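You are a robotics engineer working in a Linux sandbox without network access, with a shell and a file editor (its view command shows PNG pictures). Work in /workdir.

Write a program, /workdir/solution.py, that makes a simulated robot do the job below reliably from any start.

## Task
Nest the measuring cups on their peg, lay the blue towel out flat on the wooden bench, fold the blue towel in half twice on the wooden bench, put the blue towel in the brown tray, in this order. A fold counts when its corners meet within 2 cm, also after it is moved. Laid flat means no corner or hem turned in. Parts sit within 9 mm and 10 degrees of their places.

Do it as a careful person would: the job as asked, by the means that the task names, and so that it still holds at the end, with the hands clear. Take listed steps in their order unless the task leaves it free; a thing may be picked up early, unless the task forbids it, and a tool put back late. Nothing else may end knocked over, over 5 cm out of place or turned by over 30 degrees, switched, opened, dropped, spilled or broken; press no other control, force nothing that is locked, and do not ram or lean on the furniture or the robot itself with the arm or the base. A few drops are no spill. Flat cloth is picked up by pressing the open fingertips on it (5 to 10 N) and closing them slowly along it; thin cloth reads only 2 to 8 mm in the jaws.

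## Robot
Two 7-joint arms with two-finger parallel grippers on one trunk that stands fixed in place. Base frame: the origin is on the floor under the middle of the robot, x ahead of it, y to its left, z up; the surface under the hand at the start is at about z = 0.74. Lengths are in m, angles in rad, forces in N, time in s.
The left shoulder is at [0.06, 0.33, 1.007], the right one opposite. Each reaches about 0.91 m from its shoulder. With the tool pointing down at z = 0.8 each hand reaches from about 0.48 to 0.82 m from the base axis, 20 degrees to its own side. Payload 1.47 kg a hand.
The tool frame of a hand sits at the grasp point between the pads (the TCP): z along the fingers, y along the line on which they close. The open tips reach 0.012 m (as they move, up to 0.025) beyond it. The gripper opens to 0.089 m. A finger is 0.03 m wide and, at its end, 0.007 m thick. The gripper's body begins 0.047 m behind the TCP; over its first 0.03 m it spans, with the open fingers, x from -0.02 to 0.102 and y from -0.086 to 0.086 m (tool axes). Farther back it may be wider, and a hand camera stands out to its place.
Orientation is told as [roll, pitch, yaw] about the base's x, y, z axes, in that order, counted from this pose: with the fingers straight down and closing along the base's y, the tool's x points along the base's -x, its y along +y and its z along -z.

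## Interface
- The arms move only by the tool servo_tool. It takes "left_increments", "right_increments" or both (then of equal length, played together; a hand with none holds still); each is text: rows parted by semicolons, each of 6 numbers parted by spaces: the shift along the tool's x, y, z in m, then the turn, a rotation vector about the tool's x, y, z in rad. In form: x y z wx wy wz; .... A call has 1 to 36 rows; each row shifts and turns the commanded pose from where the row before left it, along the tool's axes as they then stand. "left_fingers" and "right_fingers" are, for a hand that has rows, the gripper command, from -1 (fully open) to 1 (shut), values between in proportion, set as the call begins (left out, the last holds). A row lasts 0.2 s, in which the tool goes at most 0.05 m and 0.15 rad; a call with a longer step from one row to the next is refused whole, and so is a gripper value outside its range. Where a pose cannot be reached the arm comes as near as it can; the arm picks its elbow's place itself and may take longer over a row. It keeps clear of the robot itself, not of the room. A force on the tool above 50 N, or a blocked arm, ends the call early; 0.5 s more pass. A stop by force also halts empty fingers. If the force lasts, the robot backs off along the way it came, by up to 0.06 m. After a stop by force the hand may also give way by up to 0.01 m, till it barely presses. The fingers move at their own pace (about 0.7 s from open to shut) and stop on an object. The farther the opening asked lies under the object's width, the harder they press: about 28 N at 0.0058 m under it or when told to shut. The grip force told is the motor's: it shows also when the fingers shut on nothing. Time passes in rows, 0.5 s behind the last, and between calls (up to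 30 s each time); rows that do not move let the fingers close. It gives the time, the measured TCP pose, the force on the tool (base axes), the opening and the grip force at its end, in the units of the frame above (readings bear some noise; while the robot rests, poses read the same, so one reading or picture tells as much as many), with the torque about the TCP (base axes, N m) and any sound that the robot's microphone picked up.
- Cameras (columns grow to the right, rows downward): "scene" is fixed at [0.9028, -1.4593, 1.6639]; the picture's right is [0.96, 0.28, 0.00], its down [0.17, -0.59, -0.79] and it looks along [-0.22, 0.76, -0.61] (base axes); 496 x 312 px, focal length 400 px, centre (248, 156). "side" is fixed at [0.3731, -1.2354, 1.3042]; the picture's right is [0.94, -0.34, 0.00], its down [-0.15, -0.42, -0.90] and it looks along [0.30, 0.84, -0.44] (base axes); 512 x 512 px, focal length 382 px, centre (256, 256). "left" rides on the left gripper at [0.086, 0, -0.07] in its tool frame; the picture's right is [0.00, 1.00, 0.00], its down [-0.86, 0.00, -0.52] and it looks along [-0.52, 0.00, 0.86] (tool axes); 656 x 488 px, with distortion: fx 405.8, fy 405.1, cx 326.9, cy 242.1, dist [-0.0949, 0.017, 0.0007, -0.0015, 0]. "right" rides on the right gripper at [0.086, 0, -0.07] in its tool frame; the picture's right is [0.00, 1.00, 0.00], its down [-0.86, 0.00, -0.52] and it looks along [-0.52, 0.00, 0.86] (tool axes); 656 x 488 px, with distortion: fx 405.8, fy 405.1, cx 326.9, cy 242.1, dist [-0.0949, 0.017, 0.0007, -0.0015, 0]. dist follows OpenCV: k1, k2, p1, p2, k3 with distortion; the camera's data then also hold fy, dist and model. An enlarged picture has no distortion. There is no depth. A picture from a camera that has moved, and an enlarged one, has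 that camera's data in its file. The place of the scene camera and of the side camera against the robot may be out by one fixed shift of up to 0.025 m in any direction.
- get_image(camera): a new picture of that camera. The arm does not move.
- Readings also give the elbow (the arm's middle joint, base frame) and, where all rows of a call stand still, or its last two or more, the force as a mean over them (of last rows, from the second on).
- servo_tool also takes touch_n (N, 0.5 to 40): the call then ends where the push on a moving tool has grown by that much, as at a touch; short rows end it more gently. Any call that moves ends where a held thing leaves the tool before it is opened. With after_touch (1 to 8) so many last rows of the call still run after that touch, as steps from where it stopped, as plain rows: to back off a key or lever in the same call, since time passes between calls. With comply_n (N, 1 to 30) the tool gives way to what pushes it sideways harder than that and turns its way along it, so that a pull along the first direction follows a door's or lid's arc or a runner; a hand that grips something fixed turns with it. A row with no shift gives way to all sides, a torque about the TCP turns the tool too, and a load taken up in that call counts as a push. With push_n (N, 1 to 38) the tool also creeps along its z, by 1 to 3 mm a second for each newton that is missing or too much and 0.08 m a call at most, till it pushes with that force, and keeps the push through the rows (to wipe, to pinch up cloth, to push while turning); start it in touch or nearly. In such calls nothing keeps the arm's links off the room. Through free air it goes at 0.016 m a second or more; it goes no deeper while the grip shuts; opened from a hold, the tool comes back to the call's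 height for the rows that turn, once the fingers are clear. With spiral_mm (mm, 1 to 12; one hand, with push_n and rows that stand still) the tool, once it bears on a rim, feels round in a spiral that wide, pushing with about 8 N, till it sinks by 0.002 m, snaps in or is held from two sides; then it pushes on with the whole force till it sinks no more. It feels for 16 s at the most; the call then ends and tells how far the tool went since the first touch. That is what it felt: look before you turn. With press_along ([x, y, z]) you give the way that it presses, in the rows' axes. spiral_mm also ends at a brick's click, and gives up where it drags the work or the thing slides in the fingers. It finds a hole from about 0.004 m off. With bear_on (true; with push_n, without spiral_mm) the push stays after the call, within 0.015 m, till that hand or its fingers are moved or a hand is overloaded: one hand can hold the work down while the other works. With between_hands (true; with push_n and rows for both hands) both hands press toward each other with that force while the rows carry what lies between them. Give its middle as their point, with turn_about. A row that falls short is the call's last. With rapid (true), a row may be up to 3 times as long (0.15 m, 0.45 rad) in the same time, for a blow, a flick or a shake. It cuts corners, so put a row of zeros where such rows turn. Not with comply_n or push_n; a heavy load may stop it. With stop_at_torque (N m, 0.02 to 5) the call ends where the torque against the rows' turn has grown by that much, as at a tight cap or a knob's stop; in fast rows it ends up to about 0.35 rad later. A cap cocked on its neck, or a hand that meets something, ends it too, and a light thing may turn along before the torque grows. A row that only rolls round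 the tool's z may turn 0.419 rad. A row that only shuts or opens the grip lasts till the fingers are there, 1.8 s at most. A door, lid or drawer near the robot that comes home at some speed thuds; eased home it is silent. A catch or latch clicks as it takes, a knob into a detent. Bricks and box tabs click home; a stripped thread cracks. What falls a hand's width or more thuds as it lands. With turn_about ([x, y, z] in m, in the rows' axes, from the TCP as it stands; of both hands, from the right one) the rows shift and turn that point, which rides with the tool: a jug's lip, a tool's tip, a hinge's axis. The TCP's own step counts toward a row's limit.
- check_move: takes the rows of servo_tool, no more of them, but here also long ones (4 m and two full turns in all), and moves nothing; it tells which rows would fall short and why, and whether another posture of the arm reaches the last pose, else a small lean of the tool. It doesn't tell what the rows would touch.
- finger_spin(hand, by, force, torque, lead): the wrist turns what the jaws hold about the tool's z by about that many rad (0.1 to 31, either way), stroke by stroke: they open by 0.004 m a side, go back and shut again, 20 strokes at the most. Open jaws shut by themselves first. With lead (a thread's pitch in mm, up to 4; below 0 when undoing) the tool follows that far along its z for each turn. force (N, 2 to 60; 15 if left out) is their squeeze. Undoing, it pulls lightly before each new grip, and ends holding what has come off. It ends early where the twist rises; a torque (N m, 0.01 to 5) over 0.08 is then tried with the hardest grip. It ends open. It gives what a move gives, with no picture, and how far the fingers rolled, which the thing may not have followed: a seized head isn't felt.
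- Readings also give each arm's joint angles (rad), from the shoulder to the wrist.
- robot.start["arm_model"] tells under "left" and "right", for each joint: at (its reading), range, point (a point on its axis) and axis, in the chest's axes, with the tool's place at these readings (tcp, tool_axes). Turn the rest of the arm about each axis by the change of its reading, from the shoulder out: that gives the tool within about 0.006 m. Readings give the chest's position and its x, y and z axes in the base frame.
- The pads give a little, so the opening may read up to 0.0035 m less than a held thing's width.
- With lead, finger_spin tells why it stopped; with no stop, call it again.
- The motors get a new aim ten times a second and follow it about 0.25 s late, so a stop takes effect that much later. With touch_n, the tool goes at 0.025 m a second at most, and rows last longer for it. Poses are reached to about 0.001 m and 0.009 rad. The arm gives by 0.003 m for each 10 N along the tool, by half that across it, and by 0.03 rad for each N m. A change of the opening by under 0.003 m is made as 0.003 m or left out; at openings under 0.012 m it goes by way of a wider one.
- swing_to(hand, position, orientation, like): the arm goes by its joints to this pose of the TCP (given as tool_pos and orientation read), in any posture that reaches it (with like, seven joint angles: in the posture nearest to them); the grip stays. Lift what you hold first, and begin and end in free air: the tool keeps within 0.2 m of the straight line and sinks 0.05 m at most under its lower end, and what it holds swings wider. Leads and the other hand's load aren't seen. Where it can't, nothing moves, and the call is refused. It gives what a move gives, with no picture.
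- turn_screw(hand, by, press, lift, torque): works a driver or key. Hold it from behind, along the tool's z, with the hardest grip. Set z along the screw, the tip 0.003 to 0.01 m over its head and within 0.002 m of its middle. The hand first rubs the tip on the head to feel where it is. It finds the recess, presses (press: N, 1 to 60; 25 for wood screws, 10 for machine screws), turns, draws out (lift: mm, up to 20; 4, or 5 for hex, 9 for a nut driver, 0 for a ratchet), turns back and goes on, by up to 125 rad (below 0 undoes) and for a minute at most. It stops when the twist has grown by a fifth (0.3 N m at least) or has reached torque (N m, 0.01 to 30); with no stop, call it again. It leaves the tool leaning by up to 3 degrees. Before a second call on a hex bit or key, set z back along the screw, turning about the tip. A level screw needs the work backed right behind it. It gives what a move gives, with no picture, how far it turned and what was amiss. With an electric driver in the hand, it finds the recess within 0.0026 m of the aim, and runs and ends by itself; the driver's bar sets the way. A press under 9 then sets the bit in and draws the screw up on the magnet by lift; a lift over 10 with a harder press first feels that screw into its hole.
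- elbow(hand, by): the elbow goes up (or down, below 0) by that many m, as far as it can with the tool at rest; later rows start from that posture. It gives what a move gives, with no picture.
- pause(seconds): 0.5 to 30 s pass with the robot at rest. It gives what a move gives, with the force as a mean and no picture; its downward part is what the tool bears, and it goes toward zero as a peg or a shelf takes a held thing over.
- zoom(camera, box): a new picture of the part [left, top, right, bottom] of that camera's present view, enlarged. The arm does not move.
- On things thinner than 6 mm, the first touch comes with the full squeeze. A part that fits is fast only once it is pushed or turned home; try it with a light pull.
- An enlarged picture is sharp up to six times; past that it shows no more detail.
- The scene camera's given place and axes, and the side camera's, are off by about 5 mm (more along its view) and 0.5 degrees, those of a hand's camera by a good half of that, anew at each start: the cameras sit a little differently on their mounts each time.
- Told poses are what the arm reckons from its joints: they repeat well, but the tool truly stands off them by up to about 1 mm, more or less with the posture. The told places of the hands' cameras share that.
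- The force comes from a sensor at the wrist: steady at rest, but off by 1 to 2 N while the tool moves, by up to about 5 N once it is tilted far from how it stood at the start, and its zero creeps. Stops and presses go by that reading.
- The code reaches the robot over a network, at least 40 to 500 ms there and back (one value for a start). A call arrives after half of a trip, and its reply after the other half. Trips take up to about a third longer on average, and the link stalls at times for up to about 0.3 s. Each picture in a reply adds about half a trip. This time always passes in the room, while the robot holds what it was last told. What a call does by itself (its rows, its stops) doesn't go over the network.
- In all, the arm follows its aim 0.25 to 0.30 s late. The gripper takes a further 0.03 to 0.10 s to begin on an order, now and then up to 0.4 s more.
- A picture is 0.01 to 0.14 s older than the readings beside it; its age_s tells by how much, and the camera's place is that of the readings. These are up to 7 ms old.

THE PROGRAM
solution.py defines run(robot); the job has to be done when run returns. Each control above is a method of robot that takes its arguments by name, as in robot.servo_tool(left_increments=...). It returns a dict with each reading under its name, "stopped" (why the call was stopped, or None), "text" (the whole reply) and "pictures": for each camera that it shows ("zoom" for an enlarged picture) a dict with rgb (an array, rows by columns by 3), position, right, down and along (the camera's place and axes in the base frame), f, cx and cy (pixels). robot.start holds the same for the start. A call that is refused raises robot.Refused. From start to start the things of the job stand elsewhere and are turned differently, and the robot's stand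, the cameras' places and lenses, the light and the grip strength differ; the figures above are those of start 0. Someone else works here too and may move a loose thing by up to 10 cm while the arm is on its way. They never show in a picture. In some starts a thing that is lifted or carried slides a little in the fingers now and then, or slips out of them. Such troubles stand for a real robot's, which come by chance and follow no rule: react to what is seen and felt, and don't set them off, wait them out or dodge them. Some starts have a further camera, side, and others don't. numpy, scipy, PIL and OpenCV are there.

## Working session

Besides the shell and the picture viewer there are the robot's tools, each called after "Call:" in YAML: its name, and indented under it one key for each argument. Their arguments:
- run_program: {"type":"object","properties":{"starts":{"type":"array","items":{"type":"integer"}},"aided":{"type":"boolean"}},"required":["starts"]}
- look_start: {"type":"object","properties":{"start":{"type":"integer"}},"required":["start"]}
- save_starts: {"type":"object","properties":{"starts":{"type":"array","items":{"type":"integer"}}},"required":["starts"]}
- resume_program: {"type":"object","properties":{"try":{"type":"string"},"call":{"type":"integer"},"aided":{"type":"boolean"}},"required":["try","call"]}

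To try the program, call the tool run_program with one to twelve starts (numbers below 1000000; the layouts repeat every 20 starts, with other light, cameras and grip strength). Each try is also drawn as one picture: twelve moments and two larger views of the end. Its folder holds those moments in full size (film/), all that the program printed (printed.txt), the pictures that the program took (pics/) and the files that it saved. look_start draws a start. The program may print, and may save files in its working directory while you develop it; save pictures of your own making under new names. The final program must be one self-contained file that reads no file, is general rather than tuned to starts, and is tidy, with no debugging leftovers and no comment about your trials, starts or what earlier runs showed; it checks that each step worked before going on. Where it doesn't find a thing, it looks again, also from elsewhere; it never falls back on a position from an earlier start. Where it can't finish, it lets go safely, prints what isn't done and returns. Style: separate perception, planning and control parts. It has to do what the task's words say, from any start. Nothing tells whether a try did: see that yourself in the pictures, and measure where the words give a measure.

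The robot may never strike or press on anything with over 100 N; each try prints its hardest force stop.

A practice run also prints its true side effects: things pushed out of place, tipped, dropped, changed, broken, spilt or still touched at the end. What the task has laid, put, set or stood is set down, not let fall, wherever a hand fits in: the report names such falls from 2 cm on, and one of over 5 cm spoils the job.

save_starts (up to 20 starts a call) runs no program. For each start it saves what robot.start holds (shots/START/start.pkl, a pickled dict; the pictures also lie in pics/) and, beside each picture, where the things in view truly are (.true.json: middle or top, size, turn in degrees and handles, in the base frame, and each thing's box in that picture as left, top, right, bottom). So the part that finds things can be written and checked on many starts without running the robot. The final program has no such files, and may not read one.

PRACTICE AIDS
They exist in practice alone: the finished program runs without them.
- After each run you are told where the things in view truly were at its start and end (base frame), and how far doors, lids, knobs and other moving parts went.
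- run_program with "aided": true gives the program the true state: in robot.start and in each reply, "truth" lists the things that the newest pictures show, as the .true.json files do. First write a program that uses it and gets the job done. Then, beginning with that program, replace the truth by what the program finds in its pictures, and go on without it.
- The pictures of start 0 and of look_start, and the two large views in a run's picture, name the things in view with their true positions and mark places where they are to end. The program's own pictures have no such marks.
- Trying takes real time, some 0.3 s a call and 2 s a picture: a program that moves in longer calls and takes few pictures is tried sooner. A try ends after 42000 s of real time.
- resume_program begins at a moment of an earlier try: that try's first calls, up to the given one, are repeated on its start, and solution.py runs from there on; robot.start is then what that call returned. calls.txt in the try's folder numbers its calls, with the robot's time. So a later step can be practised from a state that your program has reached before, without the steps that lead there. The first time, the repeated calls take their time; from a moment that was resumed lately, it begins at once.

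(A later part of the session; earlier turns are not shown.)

```bash
cd /workdir; cat tmp/seq.py; for r in 040 042 044; do python3 tmp/seq.py $r; done; grep -o 'time: 41.2.*' runs/045_start2/log.txt | head -1 | cut -c1-200; grep -A25 'lift model 0.121 real -0.032' runs/045_start2/log.txt | cut -c1-400 | head -40
```

```text
import sys,glob,re,numpy as np,ast
for d in sorted(sum((glob.glob(f'runs/{r}_start*') for r in sys.argv[1:]),[])):
    out=[];on=False
    for l in open(d+'/log.txt'):
        if l.startswith('#'): continue
        if l.startswith('ATTEMPT'): out.append('\n  A'+l.split()[1]); on=True
        if not on: continue
        if l.startswith('LOOK'): out.append('%.0f'%(100*float(re.search(r'area ([\d.]+)',l).group(1))))
        if l.startswith('ACTION'):
            w=l.split()
            if w[1]=='fold1': on=False; out.append('FOLD'); continue
            out.append({'smooth':'s','hem':'H','edge':'E','blind':'B','trail':'TRAIL'}.get(w[1],w[1]))
        if 'PINCH' in l:
            v=[float(x)*1000 for x in re.findall(r"': ([\d.]+)",l)]; out[-1]+='(%s)'%','.join('%.0f'%x if x>0.7 else 'X' for x in v)
    print('==',d[5:],' '.join(out))
== 042_start64 
  A0 27 B(3,2) 49 E(4,2) 63 H(X,4) 61 E(11,3) 68 E(2,5) 62 E(3,3) 62 E(2,8) 58 E(9,10) 39 E(6,5) 44 B(4,X) 43 E(11,5) TRAIL 27 B(6,2) 35 B(4,4) 48 E(2,4) 55 H(3,3) 73 s 101 s 101 H(3,2) 71 s 102 s 102 FOLD 
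  A1 52 H(5,3) TRAIL 33 B(7,3) 34 B(3,4) 40 E(3,2) 43 B(3,3) 46 E(3,6) TRAIL 35 B(3,2) 62 E(8,3) 76 H(3,3) 76 s 97 H(2,3) 67 s 102 s 102 FOLD 
  A2 28 E(3,6) TRAIL 20 none(6) TRAIL 21 E(2,4) 37 B(3,2) 42 E(3,2) 63 B(X,2) 63 B(3,2) 81 E(2,4) 60 E(3,2) 68 E(5,2) 53 B(8,2) TRAIL 27 B(11,3) 50 H(2,3) 57 E(3,2) 64 E(3,2) 55 H(3,X) 56 E(2,6) TRAIL 31 E(4,10) 48 E(11,2) 46 H(X,3) 45 E(8,5) TRAIL 32 B(X,3) 31 B(2,1) 29 B(4,4) 48 E(3,2) 68 H(2,3) 74 s 100 s 99 H(2,2) 75 s 98 s 99 H(3,3) 77 s 98 s 99 E(2,2) 66 H(2,2) 77 s 99 s 99 H(3,2) 71 s
== 042_start65 
  A0 29 B(3,3) 61 H(2,3) 70 s 101 H(3,3) 70 s 102 s 103 H(2,X) 98 H(3,3) 74 s 102 s 102 E(3,3) 70 H(3,3) 73 s 102 s 102 H(2,3) 81 s 86 H(2,2) 78 s 102 E(3,3) 64 H(2,3) 70 s 92 H(3,3) 65 s 92 H(4,3) 72 s 92 E(3,3) 61 H(3,3) 69 s 95 H(3,3) 75 s 102 s 102 FOLD 
  A1 26 E(4,7) TRAIL 16 none(1) TRAIL 19 none(5) TRAIL 23 B(3,3) 40 H(3,3) 74 s 102 s 102 H(3,X) 93 H(3,3) 76 s 102 s 101 H(3,X) 97 H(3,3) 75 s 101 s 101 E(3,3) 65 H(3,X) 65 H(3,4) 66 s 86 H(3,2) 60 H(3,3) 60 s 93 H(3,3) 78 s 102 s 102 E(3,3) 67 H(3,3) 74 s 101 H(3,2) 78 s 102 s 102 H(3,X) 99 H(3,3) 75 s 102 s 102 FOLD
== 042_start66 
  A0 26 B(5,11) 46 H(2,4) 63 s 88 H(X,2) 86 H(2,X) 85 E(2,3) 62 E(2,5) 45 E(4,4) 32 E(3,2) 56 E(2,3) 62 H(2,3) 72 s 101 H(2,2) 77 s 101 E(2,3) 68 H(3,4) 76 s 102 s 102 H(2,2) 72 s 102 s 102 FOLD 
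  A1 27 E 27 E(3,2) 31 E(4,3) 51 B(4,2) 91 E(2,2) 63 H(10,2) 74 s 101 s 101 H(1,3) 50 E(2,3) TRAIL 34 B(9,3) 47 E(10,2) 80 H(2,3) 78 s 100 s 100 E(3,2) 71 H(2,3) 79 s 102 s 102 FOLD 
  A2 28 none(4) TRAIL 22 B(2,6) 28 B(8,4) 27 E(3,2) 32 E(3,3) 78 E(3,2) 68 H 68 E(4,10) 61 E(3,2) 71 H(X,3) 72 E(4,11) 65 H(2,3) 78 s 102 s 102 H(3,2) 79 s 102 s 102 FOLD 
  A3 26 E(7,3) TRAIL 34 B(2,3) 42 B(2,4) 85 E(2,3) 70 H(2,1) 17 B(4,4) 30 B(2,4) TRAIL 28 E(4,3) 45 E(3,4) 38 E(4,5) 37 B(5,4) 32 B(2,2) 57 H(4,3) 69 s 98 s 99 H(3,2) 74 s 102 s 102 H(2,X) 96 H(2,2) 82 s 101 E(2,3) 65 H(2,2) 77 s 102 s 102 FOLD 
  A4 26 E(6,5) TRAIL 20 none(5) TRAIL 22 B(4,4) 24 B(3,5) 25 B(3,6) TRAIL 42 E(5,3) 43 E(7,4) 33 E(6,6) 34 E(X,3) 33 E(6,9) TRAIL 30 none(10) TRAIL 30 B(3,2) 48 E(4,6) 60 E(2,2) 67 H(2,3) 75 s 101 s 101 H(3,3) 76 s 102 s 102 FOLD 
  A5 27 E(4,8) TRAIL 23 B(4,2) 22 B(4,2) 72 E(3,2) 67 H(3,3) 77 s 102 s 102 FOLD
== 042_start67 
  A0 25 B(4,11) 42 E(4,3) 52 H(X,3) 50 H(3,3) 75 s 102 s 102 FOLD 
  A1 26 E(5,3) TRAIL 38 B(4,3) 48 B(3,3) 50 H(2,4) 35 B(2,4) TRAIL 29 B(4,4) 39 E(3,9) 50 E(2,3) 78 E(2,3) 63 H(2,3) 75 s 102 s 102 FOLD 
  A2 26 E(4,3) TRAIL 49 B(4,3) 55 E(3,2) 73 E(4,3) 55 E(3,3) 53 E(8,3) TRAIL 26 B(4,6) 38 E(2,4) 49 E(4,3) 35
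== 042_start68 
  A0 30 B(2,4) 43 B(10,4) 36 E(3,2) 55 H(3,2) 61 s 98 E(2,3) 64 H(2,2) 74 s 102 s 101 H(2,2) 75 s 100 s 99 E(2,2) 68 H(3,2) 71 s 101 H(3,3) 70 s 102 s 102 H(X,2) 96 H(3,3) 68 s 102 s 102 E(2,2) 69 H(2,3) 72 s 102 s 102 FOLD 
  A1 27 E(4,3) TRAIL 50 E(2,3) 52 H(2,2) 72 s 102 s 102 H(X,2) 95 H(X,3) 97 H(2,2) 72 s 102 s 102 H(2,3) 71 s 102 s 102 E(2,3) 70 H(4,2) 76 s 101 s 101 H(X,3) 99 H(2,2) 73 s 102 s 102 H(2,2) 72 s 102 s 102 E(2,3) 70 H(2,3) 74 s 102 s 101 H(2,2) 80 s 102 s 102 FOLD
== 042_start69 
  A0 30 B(3,4) 60 H(3,2) 75 s 102 s 102 H(2,2) 75 s 103 s 103 FOLD 
  A1 27 E(6,3) TRAIL 48 E(2,3) 34 E(2,3) 47 B(3,3) 51 E(3,2) 47 H(2,2) 23 B(2,4) TRAIL 30 E(3,4) 50 H(2,2) 68 s 101 s 101 FOLD
== 042_start70 
  A0 27 B(3,5) 46 E(3,3) 46 E(4,3) 35 B(4,4) 33 E(6,3) TRAIL 30 B(3,3) 46 E(X,3) 44 E(2,2) 41 E(3,2) TRAIL 30 B(2,3) 52 H(3,3) 79 s 102 s 102 H(3,3) 77 s 102 s 103 H(2,2) 82 s 102 s 103 E(2,3) 70 H(2,2) 49 E(4,3) 89 E(3,2) 66 H(3,3) 82 s 103 s 102 FOLD 
  A1 26 E(4,8) TRAIL 18 none(5) TRAIL 23 none(2) TRAIL 35 B(2,7) 41 B(3,4) 52 E(3,5) 63 E(4,11) 63 E(2,4) 64 B(2,3) 83 H(3,2) 76 s 102 s 102 FOLD 
  A2 28 E(2,5) TRAIL 26 none(3) TRAIL 19 E(X,2) 24 none(3) TRAIL 24 B(3,2) 40 E(3,3) 47 H(3,3) 47 H(3,2) 76 s 102 s 102 H(3,3) 77 s 102 s 102 FOLD 
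  A3 28 E(3,8) TRAIL 26 none(3) TRAIL 22 E(8,3) 30 H(3,4) 37 E(3,3) 52 H(3,2) 76 s 102 s 101 FOLD
== 042_start71 
  A0 27 B(3,4) 50 E(2,3) 82 E(2,3) 67 E(2,3) 70 H(2,2) 74 s 102 s 102 FOLD 
  A1 51 H(2,2) 74 s 102 s 102 FOLD 
  A2 51 H(3,8) TRAIL 32 B(3,3) 39 E(3,4) 63 E(3,3) 71 H(3,4) 62 s 98 H(3,3) 74 s 100 H(2,2) 74 s 102 s 103 FOLD
== 042_start72 
  A0 30 B(4,4) 42 E(3,3) 48 E(3,2) 43 H(3,4) 44 E(2,3) 69 H(3,3) 79 s 102 s 102 H(3,X) 98 H(3,2) 75 s 102 s 102 H(2,2) 78 s 102 s 102 E(3,2) 69 H(2,3) 79 s 102 s 102 H(3,3) 76 s 103 s 102 FOLD 
  A1 26 E(3,3) 45 H(3,3) 79 s 101 s 102 FOLD 
  A2 26 E(2,8) TRAIL 22 none(4) TRAIL 28 B(3,11) 55 H(3,X) 57 B(3,3) 84 E(4,3) 60 H(3,4) 74 s 101 H(3,3) 72 s 102 s 102 H(2,3) 86 s 101 s 101 E(2,3) 69 H(3,3) 80 s 102 s 102 H(3,3) 74 s 102 s 102 FOLD 
  A3 26 E(4,6) TRAIL 23 B(10,5) 26 E(3,2) 29 B(4,4) 32 B(4,6) 35 E(2,3) 40 E(2,3) 47 E(2,3) 88 H(2,4) 64 s 91 H(2,2) 76 s 102 s 102 E(3,2) 71 H(2,3) 77 s 102 s 102 H(2,3) 76 s 102 s 102 FOLD 
  A4 26 none(2) TRAIL 21 B(4,3) 46 B(2,4) 62 E(2,3) 54 E(4,3) 54 H(X,3) 54 H(3,3) 74 s 102 H(3,3) 72 s 102 s 102 FOLD
== 042_start73 
  A0 26 B(4,4) 46 E(3,3) 46 H(3,3) 79 s 102 s 102 FOLD 
  A1 27 E(2,3) 38 E(3,8) TRAIL 18 B(5,3) 51 B(4,3) 59 E(2,3) 68 H(2,3) 75 s 102 s 102 FOLD
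== 042_start74 
  A0 32 B(3,4) 52 E(2,3) 51 H(3,3) 74 s 102 s 102 H(2,3) 78 s 101 s 102 H(2,1) 43 B(2,3) 55 E(2,3) 60 H(2,X) 59 E(3,4) 55 E(4,4) 55 E(4,5) TRAIL 31 B(4,5) 38 E(3,3) 38 H(3,3) 76 s 102 E(3,2) 69 H(3,2) 78 s 102 s 102 FOLD 
  A1 27 E(4,3) TRAIL 39 E(2,8) 44 E(2,2) 67 H(2,3) 73 s 102 s 102 H(3,2) 81 s 102 s 102 FOLD 
  A2 51 H(3,3) 29 E(4,7) TRAIL 27 B(3,5) 32 E(4,3) 57 H(3,2) 78 s 102 s 102 H(2,3) 80 s 101 s 101 H(2,3) 76 s 102 s 102 FOLD 
  A3 26 E(4,3) TRAIL 32 B(4,3) 47 B(3,2) 69 E(4,5) 60 E(2,3) 71 H(3,2) 75 s 102 s 102 H(2,2) 77 s 102 s 102 FOLD
== 042_start75 
  A0 28 B(4,7) 48 E(3,3) 48 H(2,3) 73 s 100 s 101 FOLD 
  A1 27 E(X,10) 27 E(2,8) TRAIL 21 none(2) TRAIL 35 B(3,2) 56 H(3,3) 78 s 101 s 101 H(2,2) 82 s 102 s 102 FOLD 
  A2 26 E(2,3) 50 E(4,3) 50 H(3,2) 76 s 102 s 102 FOLD 
  A3 26 E(5,3) TRAIL 43 E(2,3) 43 E(2,3) 62 H(4,3) 63 s 91 H(3,2) 59 H(4,2) 65 s 91 H(3,3) 71 s 91 E(2,3) 61 H(3,3) 62 H(3,2) 61 s 89 H(3,2) 76 s 102 s 102 FOLD
== 044_start76 
  A0 31 B(2,4) 49 B(3,6) 60 H(3,2) 26 B(5,5) 32 E(3,3) 58 H(2,2) 76 s 102 s 102 FOLD
== 044_start77 
  A0 28 B(4,3) 49 E(X,3) 51 E(4,3) 47 H(4,3) 67 s 86 H(3,3) 73 s 101 s 101 FOLD
== 044_start78 
  A0 30 B(4,3) 48 E(4,3) 49 H(2,3) 76 s 102 s 102 FOLD
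== 044_start79 
  A0 26 B(3,3) 49 E(4,3) 43 H(2,3) 70 s 102 s 102 H(2,2) 81 s 89 E(2,3) 78 E(3,2) 74 H(3,4) 69 s 102 s 102 H(2,2) 80 s 100 s 100 E(3,2) 67 H(3,4) 64 s 102 s 102 FOLD 
  A1 28 none(3) TRAIL 21 B(5,12) 33 B(2,5)
== 044_start80 
  A0 23 B(8,6) 42 E(4,3) 80 H(2,2) 31 B(4,3) TRAIL 31 B(3,4) 34 B(4,4) 33 B(4,4) 39 B(4,2) TRAIL 33 B(4,2) 67 E(2,3) 66 E(2,3) 64 E(4,2) 67 E(4,3) 69 E(5,2) 69 E(4,2) 69 E(2,3) 52 E(4,5) TRAIL 22 B(3,2)
== 044_start81 
  A0 29 B(5,4) 46 E(4,3) 43 H(2,3) 70 s 102 s 102 FOLD 
  A1 27 E(3,3) 31 E(3,4) 34 E(5,4) 34 E(3,4) TRAIL 36 B(13,3) 51 H(3,3) 52 H(3,2) 71 s 102 s 102 FOLD
== 044_start82 
  A0 27 B(4,6) 45 E(3,3) 47 H(3,3) 75 s 102 s 102 FOLD 
  A1 42 H(4,4) 26 E(4,3) 39 E(3,2) 63 H(3,2) 75 s 102 s 102 FOLD
== 044_start83 
  A0 33 B(3,5) 22 B(3,6) 38 B(3,4) 32 B(4,8) 38 E(4,3) TRAIL 30 E 30 B(4,4) 41 B(5,4) 40 B(3,3) 43 E(4,3) TRAIL 28 none(6) TRAIL 32 E(5,2) 47 E(11,3) 67 H(2,2) 75 s 101 s 102 H(3,3) 71 s 102 s 102 FOLD
== 044_start84 
  A0 27 B(3,3) 50 E(3,3) 84 H(2,X) 81 H(2,2) 81 s 102 s 102 FOLD
== 044_start85 
  A0 29 B(3,2) 56 B(4,3) 61 E(4,3) 56 E(4,4) 54 E(2,3) 67 H(5,2) 79 s 101 s 102 FOLD
== 044_start86 
  A0 27 B(3,17) 49 E(3,3) 44 E(4,3) 39 E(3,2) 43 E(4,3) 39 E(3,3) 42 H(3,2) 74 s 101 s 102 FOLD
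== 044_start87 
  A0 25 B(4,5) 46 E(6,3) 50 H(4,3) 78 s 101 s 101 FOLD
time: 41.2 left_tool_pos: [0.3706, -0.2331, 0.9033] left_orientation: [0.0, -0.001, -3.128] left_contact_force: [0.0, -0.1, 0.3] left_moment: [-0.01, -0.01, 0.0] left_opening: 0.0888 left_gripper_forc
CASE [ 0.65 -0.27] [ 0.35 -0.3 ] lift model 0.121 real -0.032 [('0.5144', '1.607'), ('0.3858', '1.560')] None [ 0.7  0.7  0.6  1.3 -0.4  1.2  1.3] [ 0.5  0.4 -0.4  1.7  0.2  1.1  0.1] time: 41.2 left_tool_pos: [0.3706, -0.2331, 0.9033] left_orientation: [0.0, -0.001, -3.128] left_contact_force: [0.0, -0.1, 0.3] left_moment: [-0.01, -0.01, 0.0] left_opening: 0.0888 left_gripper_forc
#10 t=45.7 w=3 servo[18]  l [0.361 0.401 1.08 ] [ 0.    0.   -3.14] F[0.1 0.  0.2] op0.0888/0 q[-0.1 -0.6 -0.1  2.2 -0.   1.5 -0.2] | r [ 0.483 -0.121  1.223] [-0.    0.37 -1.58] F[0.2 0.4 0.9] op0.0888/0 q[ 0.4 -0.  -0.2  1.4  0.4  1.7 -1.2]  
PLAN [('left', 1, np.float64(0.0), array([ 0.416, -0.253])), ('right', -1, np.float64(0.0), array([ 0.616, -0.237]))] [np.float64(-0.042), np.float64(0.012), np.float64(0.045), np.float64(0.067)]
#11 t=50.7 w=4 servo[18]  l [ 0.413 -0.244  0.877] [-0.    0.   -3.06] F[0.1 0.  0.2] op0.0888/0 q[ 0.7  0.9  0.5  1.1 -0.4  1.3  1.3] | r [ 0.616 -0.237  0.874] [ 0.    0.   -3.06] F[-0.2 -0.5  0.2] op0.0888/0 q[ 0.3  0.4 -0.2  1.8  0.1  1.   0. ]  
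#12 t=51.5 w=1 servo[2]  l [ 0.413 -0.243  0.877] [-0.    0.   -3.06] F[0.2 0.1 0.3] op0.0888/0 q[ 0.7  0.9  0.5  1.1 -0.4  1.3  1.3]  
#13 swing_to REFUSED it found no way there; nothing moved
#14 t=53.5 w=1 servo[6]  l [ 0.416 -0.253  0.874] [-0.    0.   -3.06] F[-0.1  0.2 -0.3] op0.0888/0 q[ 0.8  0.9  0.5  1.  -0.4  1.3  1.3] | r [ 0.617 -0.236  0.875] [ 0.    0.   -3.06] F[-0.1  0.   0. ] op0.0888/0 q[ 0.3  0.4 -0.2  1.8  0.1  1.   0. ]  
reach True
CASE [ 0.64 -0.28] [ 0.4 -0.3] hover model -0.040 real -0.042 [('0.0008', '0.005'), ('0.0011', '0.004')] None [ 0.8  0.9  0.5  1.  -0.4  1.3  1.3] [ 0.3  0.4 -0.2  1.8  0.1  1.   0. ] 
#15 t=55.3 w=1 servo[15]  l [ 0.419 -0.236  0.899] [ 0.   -0.   -3.14] F[0.  0.3 0.1] op0.0888/0 q[ 0.7  0.9  0.5  1.1 -0.4  1.3  1.2] | r [ 0.617 -0.236  0.912] [ 0.   -0.01  3.1 ] F[0.3 0.  0.2] op0.0888/0 q[ 0.4  0.4 -0.2  1.7  0.1  1.1  0.1]  
CASE [ 0.64 -0.28] [ 0.4 -0.3] lift model 0.067 real -0.038 [('0.4883', '1.608'), ('0.3873', '1.543')] None [ 0.7  0.9  0.5  1.1 -0.4  1.3  1.2] [ 0.4  0.4 -0.2  1.7  0.1  1.1  0.1] time: 55.3 left_tool_pos: [0.4189, -0.2363, 0.8992] left_orientation: [0.004, -0.003, -3.135] left_contact_force: [0.0, 0.3, 0.1] left_moment: [-0.06, -0.02, 0.0] left_opening: 0.0888 left_gripper_for
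#16 t=59.7 w=3 servo[18]  l [0.361 0.401 1.079] [0.   0.   3.14] F[0.3 1.  0.7] op0.0888/0 q[-0.2 -0.6 -0.   2.2 -0.   1.5 -0.2] | r [ 0.48  -0.123  1.222] [ 0.    0.37 -1.57] F[0.5 0.1 1.2] op0.0888/0 q[ 0.3 -0.  -0.1  1.4  0.4  1.7 -1.3]  
PLAN [('left', 1, np.float64(0.0), array([ 0.361, -0.162])), ('right', -1, np.float64(0.0), array([ 0.573, -0.221]))] [np.float64(0.017), np.float64(0.063), np.float64(0.063), np.float64(0.085)]
#17 t=64.1 w=3 servo[18]  l [ 0.361 -0.164  0.874] [-0.   -0.    2.87] F[0.  0.6 0.5] op0.0888/0 q[ 0.4  0.6  0.7  1.7 -0.4  1.   1. ] | r [ 0.573 -0.221  0.875] [-0.   -0.    2.87] F[ 0.4 -0.2  0.3] op0.0888/0 q[ 0.3  0.3 -0.1  2.   0.   0.9  0.5]  
reach True
CASE [ 0.58 -0.27] [ 0.33 -0.2 ] hover model 0.018 real 0.014 [('0.0020', '0.004'), ('0.0008', '0.005')] None [ 0.4  0.6  0.7  1.7 -0.4  1.   1. ] [ 0.3  0.3 -0.1  2.   0.   0.9  0.5] 
#18 t=67.6 w=2 servo[13]  l [0.542 0.046 1.285] [-0.3   0.17  1.54] F[-1.   0.7  0.2] op0.0888/0 q[-0.   0.3  0.9  0.9 -0.4  1.7 -0.9] | r [ 0.544 -0.181  1.287] [-0.19 -0.06  1.58] F[0.7 0.  0.4] op0.0888/0 q[ 0.4  0.2 -0.2  0.8  0.1  1.9  1.8]  
CASE [ 0.58 -0.27] [ 0.33 -0.2 ] lift model 0.085 real 0.163 [('0.0016', '0.004'), ('0.0012', '0.005')] None [-0.   0.3  0.9  0.9 -0.4  1.7 -0.9] [ 0.4  0.2 -0.2  0.8  0.1  1.9  1.8] 
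#19 t=73.3 w=4 servo[24]  l [0.361 0.4   1.079] [0.   0.   3.14] F[0.1 0.7 0.4] op0.0888/0 q[-0.8 -0.6  0.4  2.2  0.2  1.5 -0.5] | r [ 0.482 -0.122  1.222] [ 0.    0.36 -1.57] F[0.4 0.2 1.2] op0.0888/0 q[ 0.3 -0.  -0.   1.4  0.3  1.7 -1.2]  
PLAN [('left', 1, np.float64(0.0), array([ 0.417, -0.234])), ('right', -1, np.float64(0.0), array([ 0.647, -0.217]))] [np.float64(-0.038), np.float64(0.031), np.float64(0.074), np.float64(0.096)]
#20 t=78.8 w=4 servo[18]  l [ 0.417 -0.233  0.876] [ 0.    0.   -3.07] F[ 0.2  0.5 -0.2] op0.0888/0 q[-1.6 -1.1  2.1  1.1  0.9  1.4  0.7] | r [ 0.647 -0.215  0.876] [-0.   -0.   -3.06] F[ 0.2 -0.4 -0.1] op0.0888/0 q[ 0.3  0.5 -0.1  1.6  0.1  1.   0.1]  
reach True
CASE [ 0.67 -0.26] [ 0.4  -0.28] hover model -0.036 real -0.039 [('0.0018', '0.002'), ('0.0018', '0.003')] None [-1.6 -1.1  2.1  1.1  0.9  1.4  0.7] [ 0.3  0.5 -0.1  1.6  0.1  1.   0.1] 
#21 t=79.8 w=1 servo[15]  l [ 0.419 -0.216  0.899] [0.   0.   3.14] F[0.  0.2 0.8] op0.0888/0 q[-1.6 -1.   2.1  1.2  0.8  1.4  0.6] | r [ 0.645 -0.218  0.911] [0.   0.   3.09] F[-0.4  0.1 -0.3] op0.0888/0 q[ 0.3  0.5 -0.1  1.6  0.1  1.1  0.2]  
CASE [ 0.67 -0.26] [ 0.4  -0.28] lift model 0.096 real -0.034 [('0.4858', '1.599'), ('0.3902', '1.529')] None [-1.6 -1.   2.1  1.2  0.8  1.4  0.6] [ 0.3  0.5 -0.1  1.6  0.1  1.1  0.2] time: 79.8 left_tool_pos: [0.4188, -0.2165, 0.8988] left_orientation: [0.0, 0.002, 3.14] left_contact_force: [0.0, 0.2, 0.8] left_moment: [-0.05, -0.03, 0.01] left_opening: 0.0888 left_gripper_force: 
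#22 t=81.8 w=1 servo[2]  l [ 0.42  -0.217  0.903] [0.   0.   3.14] F[-0.1  0.2  0.2] op0.0888/0 q[-1.6 -1.   2.1  1.2  0.8  1.4  0.6]  
```

```bash
cd /workdir; cat src/60_cupjob.py
```

```text
# ----------------------------------------------------------------------------
# Control: the cups
# ----------------------------------------------------------------------------
class CupJob:
    """Finds the cups and sets them one by one into the biggest, their holes over its peg."""

    HAND = "left"
    SEARCH = [(0.7, 0.25), (0.5, 0.1), (0.42, 0.3), (0.55, 0.45)]

    def __init__(self, arms, eyes, views):
        self.arms, self.eyes, self.model = arms, eyes, arms.model[self.HAND]
        found = [cup for cup in (find_cup(name, views) for name in CUP_RADIUS) if cup]
        if found:
            refine_mount(eyes.mounts[self.HAND], views, found)
        self.cups = {name: find_cup(name, views) for name in CUP_RADIUS}
        self.board = find_board(views)
        self.nested = {}  # the poses of the cups in the nest, in the frame of the biggest
        self.held, self.hold, self.first_hold, self.held_parts = None, None, None, []

    def run(self):
        """True once all the cups are nested."""
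        done = all(any(self.nest(name) for _ in range(6)) for name in INNER_CUPS)
        self.rise()
        return done

    def nest(self, name):
        if not ((self.cups[PEG_CUP] or self.locate(PEG_CUP)) and self.locate(name)):
            return False
        cup = self.cups[name]
        if np.linalg.norm((cup.pose.place - self.cups[PEG_CUP].pose.place)[:2]) < 0.02 and self.check(name):
            return True
        if cup.tilt > LYING:
            self.stand_up(name)
            return False
        hold = self.choose(name, handle_holds(name), self.seat(name))
        if hold is None:
            self.move_clear(name, [*rim_holds(name), *handle_holds(name), *body_holds(name)])
        if hold is None or not self.pick(name, hold):
            return False
        if self.insert(name):
            return self.check(name)
        self.set_down(name)
        return False

    def seat(self, name):
        return seat_of(name, self.cups[PEG_CUP], [Pose(), *self.nested.values()][-1])

    def others(self, name):
        return [cup for cup in self.cups.values() if cup and cup.name != name]

    # Looking

    def rise(self):
        low = CARRY_Z + 0.04 - self.arms.place(self.HAND)[2]
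        if low > 0.002:
            self.arms.shift({self.HAND: low * UP}, speed=0.12)

    def look_from(self, pose):
        self.rise()
        if self.hold:
            self.arms.travel({self.HAND: pose})
        else:
            self.arms.reach({self.HAND: pose}, {self.HAND: FULL_OPENING})
        view = self.eyes.look(self.HAND)
        view.hide([view.tool.apply(part) for part in self.held_parts if self.hold])
        return view

    def close_up(self, cup):
        middle, along = cup.pose.apply([0.025, 0, 0]), heading(cup.pose.axes[:, 0])
        around = min((wrap(along + half - self.model.azimuth(middle)) for half in (0, np.pi)), key=abs)
        return self.look_from(plan_view(self.model, middle, 0.25, around))

    def note(self, cup):
        """Keeps a cup's pose. The nest goes with the biggest cup, whose sightings are averaged while they agree."""
        old, self.cups[cup.name] = self.cups[cup.name], cup
        if cup.name == PEG_CUP:
            if old and old.pose.distance_to(cup.pose) < 0.002 and old.pose.angle_to(cup.pose) < 0.025:
                cup.pose = old.pose.toward(cup.pose, 0.5)
            self.cups.update({name: Cup(name, cup.pose * local) for name, local in self.nested.items()})

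    def refit(self, name, view):
        """Fits a cup where it was last seen; False if the view does not show it there."""
        if name == PEG_CUP:
            cup = fit_peg_cup(self.cups[name].pose, view, [self.cups[inner] for inner in self.nested])
        else:
            cup = fit_cup(name, self.cups[name].pose, [view])
        log('  refit', name, report(self.arms.robot, cup))
        if cup.share > SEEN:
            self.note(cup)
        return cup.share > SEEN

    def search(self, name):
        """Looks for a cup from higher up, first where it was last seen and then all about; the nest by its top cup."""
        top, local = [(name, Pose()), *(self.nested.items() if name == PEG_CUP else [])][-1]
        views = []
        for place in [cup.pose.place for cup in [self.cups[name]] if cup] + self.SEARCH:
            views.append(self.look_from(plan_view(self.model, at_height(place, BENCH_Z), 0.45, lean=0.37)))
            cup = find_cup(top, views[-2:])
            log('  search', top, cup and report(self.arms.robot, cup))
            if cup:
                self.note(Cup(name, cup.pose * local.inverse(), cup.share))
                return True
        return False

    def locate(self, name):
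        """Sees a cup from close by; False if it is nowhere to be found."""
        for _ in range(3):
            if self.cups[name] and self.refit(name, self.close_up(self.cups[name])):
                return True
            if not self.search(name):
                break
        return False

    def see_held(self, name):
        """Finds how the cup now lies in the fingers; gives the view with that cup hidden, or None if it is lost."""
        if not self.holds():
            return None
        view = self.eyes.look(self.HAND)
        tool = view.tool
        cup = max((fit_held_cup(name, tool * hold.tool.inverse(), view) for hold in (self.first_hold, self.hold)),
                  key=lambda fit: min(fit.share, 0.7))
        log('  held', name, 'change', (cup.pose.inverse() * tool).offset_from(self.hold.tool) * 1000, report(self.arms.robot, cup))
        if cup.share > SEEN:
            self.hold = Hold(cup.pose.inverse() * tool, self.hold.width)
        self.held_parts = [self.hold.tool.inverse().apply(part) for part in cup_parts(name)]
        view.hide(cup.parts())
        self.cups[name] = Cup(name, Pose(at_height(cup.pose.place, BENCH_Z + CUP_HEIGHT + 0.006), cup.pose.axes))
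        return view

    def check(self, name):
        """Looks whether a cup sits in its place in the nest."""
        view = self.close_up(self.cups[PEG_CUP])
        cup = fit_cup(name, self.seat(name), [view], (5, 3), NEAR, nested=True)
        peg_cup = fit_peg_cup(self.cups[PEG_CUP].pose, view, [cup] + [self.cups[inner] for inner in self.nested])
        log('  check', report(self.arms.robot, peg_cup), '\n       ', report(self.arms.robot, cup), '\n        local', (peg_cup.pose.inverse() * cup.pose).offset_from(Pose()) * 1000, is_seated(cup, peg_cup), peg_shows(view, peg_cup))
        if peg_cup.share < SEEN:
            self.locate(PEG_CUP)
        if peg_cup.share < SEEN or not (is_seated(cup, peg_cup) and peg_shows(view, peg_cup)):
            return False
        self.nested[name] = peg_cup.pose.inverse() * cup.pose
        self.note(peg_cup)
        return True

    # Handling

    def holds(self):
        if self.hold and abs(self.arms.opening(self.HAND) - self.hold.width) > min(0.005, 0.8 * self.hold.width):
            self.let_go()
        return self.hold is not None

    def let_go(self, by=0.012):
        self.arms.grip({self.HAND: self.hold.width + by})
        self.hold = None

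    def stand_up(self, name):
        """Takes a cup that lies on its side across its body and sets it down upright."""
        middle = self.cups[name].pose.apply([0.02, 0, -CUP_HEIGHT / 2])
        views = [self.look_from(plan_view(self.model, middle, 0.28, around)) for around in (-1.6, 0.0, 1.6)]
        self.cups[name] = fit_cup(name, self.cups[name].pose, views, (16, 12, 8, 5, 3))
        log('  lying', report(self.arms.robot, self.cups[name]))
        self.move_clear(name, body_holds(name))

    def move_clear(self, name, holds):
        """Takes a cup by the best of these holds and stands it where its handle is free."""
        hold = self.choose(name, holds)
        if hold and self.pick(name, hold):
            self.set_down(name)

    def choose(self, name, holds, goal=None):
        hold = plan_hold(self.model, self.cups[name], holds, self.others(name), self.board, goal)
        log('  hold', hold and (hold.tool.place, hold.tool.axes[:, 0], hold.tool.axes[:, 2], self.model.posture(self.cups[name].pose * hold.tool)))
        return hold

    def pick(self, name, hold):
        """Takes a cup and lifts it; True if it is in the hand."""
        before = self.cups[name].pose * hold.tool * APPROACH
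        if not self.arms.reach({self.HAND: Pose(at_height(before.place, max(before.place[2], CARRY_Z + 0.03)), before.axes)}, {self.HAND: hold.opening}):
            return False
        self.arms.move(self.HAND, before)
        cup = self.cups[name]
        if cup.tilt < LYING:
            cup = fit_cup(name, cup.pose, [self.eyes.look(self.HAND)], (16, 10, 6, 3), NEAR)
        log('  pregrasp', name, report(self.arms.robot, cup))
        if cup.share < SEEN or cup.pose.distance_to(self.cups[name].pose) > 0.008:
            return False
        tool = cup.pose * hold.tool
        self.arms.follow({self.HAND: [tool * Pose([0, 0, -0.03]), tool]}, speed=0.05, touch_n=4)
        if self.arms.pose(self.HAND).distance_to(tool) > 0.005:
            self.arms.move(self.HAND, before)
            return False
        self.arms.grip({self.HAND: hold.width - 0.008})
        self.held, self.hold, self.first_hold = name, hold, hold
        if self.holds():
            self.arms.follow({self.HAND: plan_lift(cup, hold, self.others(name), self.board)}, speed=0.08)
        return self.holds()

    def insert(self, name):
        """Carries the cup in the hand to the nest and lets it go just over its seat."""
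        def tool_at(height):
            return self.seat(name) * Pose(height * UP) * self.hold.tool

        clear = CUP_HEIGHT + 0.004
        for _ in range(4):
            view = self.see_held(name)
            if view is None:
                return False
            aim = plan_aim(self.model, view, tool_at(clear), self.cups[PEG_CUP])
            self.arms.travel({self.HAND: aim}, speed=0.2)
            view = self.see_held(name)
            if view is None:
                return False
            if not self.refit(PEG_CUP, view):
                self.search(PEG_CUP)
                continue
            self.arms.follow({self.HAND: [tool_at(clear + 0.025), tool_at(clear)]}, speed=0.12)
            if self.see_held(name) is None:
                return False
            down = tool_at(release_height(self.hold))
            if self.arms.follow({self.HAND: [tool_at(clear), tool_at(0.025)]}, speed=0.03, touch_n=2.5):
                self.arms.move(self.HAND, down, speed=0.03, touch_n=2.5)
            if self.holds() and self.arms.pose(self.HAND).distance_to(down) > 0.005:
                self.arms.shift({self.HAND: 0.06 * UP}, speed=0.08)
                continue
            if self.hold:
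                self.let_go()
            self.cups[name] = Cup(name, self.seat(name))
            return True
        return False

    def set_down(self, name):
        """Stands the cup in the hand, if there is one, on a free part of the board."""
        if self.see_held(name) is None:
            return
        pose = self.board and plan_set_down(self.model, name, self.hold, self.others(name), self.board)
        tool = pose * self.hold.tool if pose else self.arms.pose(self.HAND).moved(-0.1 * UP)
        self.arms.shift({self.HAND: 0.04 * UP})
        self.arms.travel({self.HAND: tool.moved(0.11 * UP)}, speed=0.2)
        self.arms.follow({self.HAND: [tool.moved(0.02 * UP), tool.moved(-0.002 * UP)]}, touch_n=2)
        if self.holds():
            self.cups[name] = Cup(name, self.arms.pose(self.HAND) * self.hold.tool.inverse())
            self.let_go(SLACK_OPENING)
            self.arms.move(self.HAND, self.arms.pose(self.HAND) * Pose([0, 0, -0.06]), speed=0.08)
```

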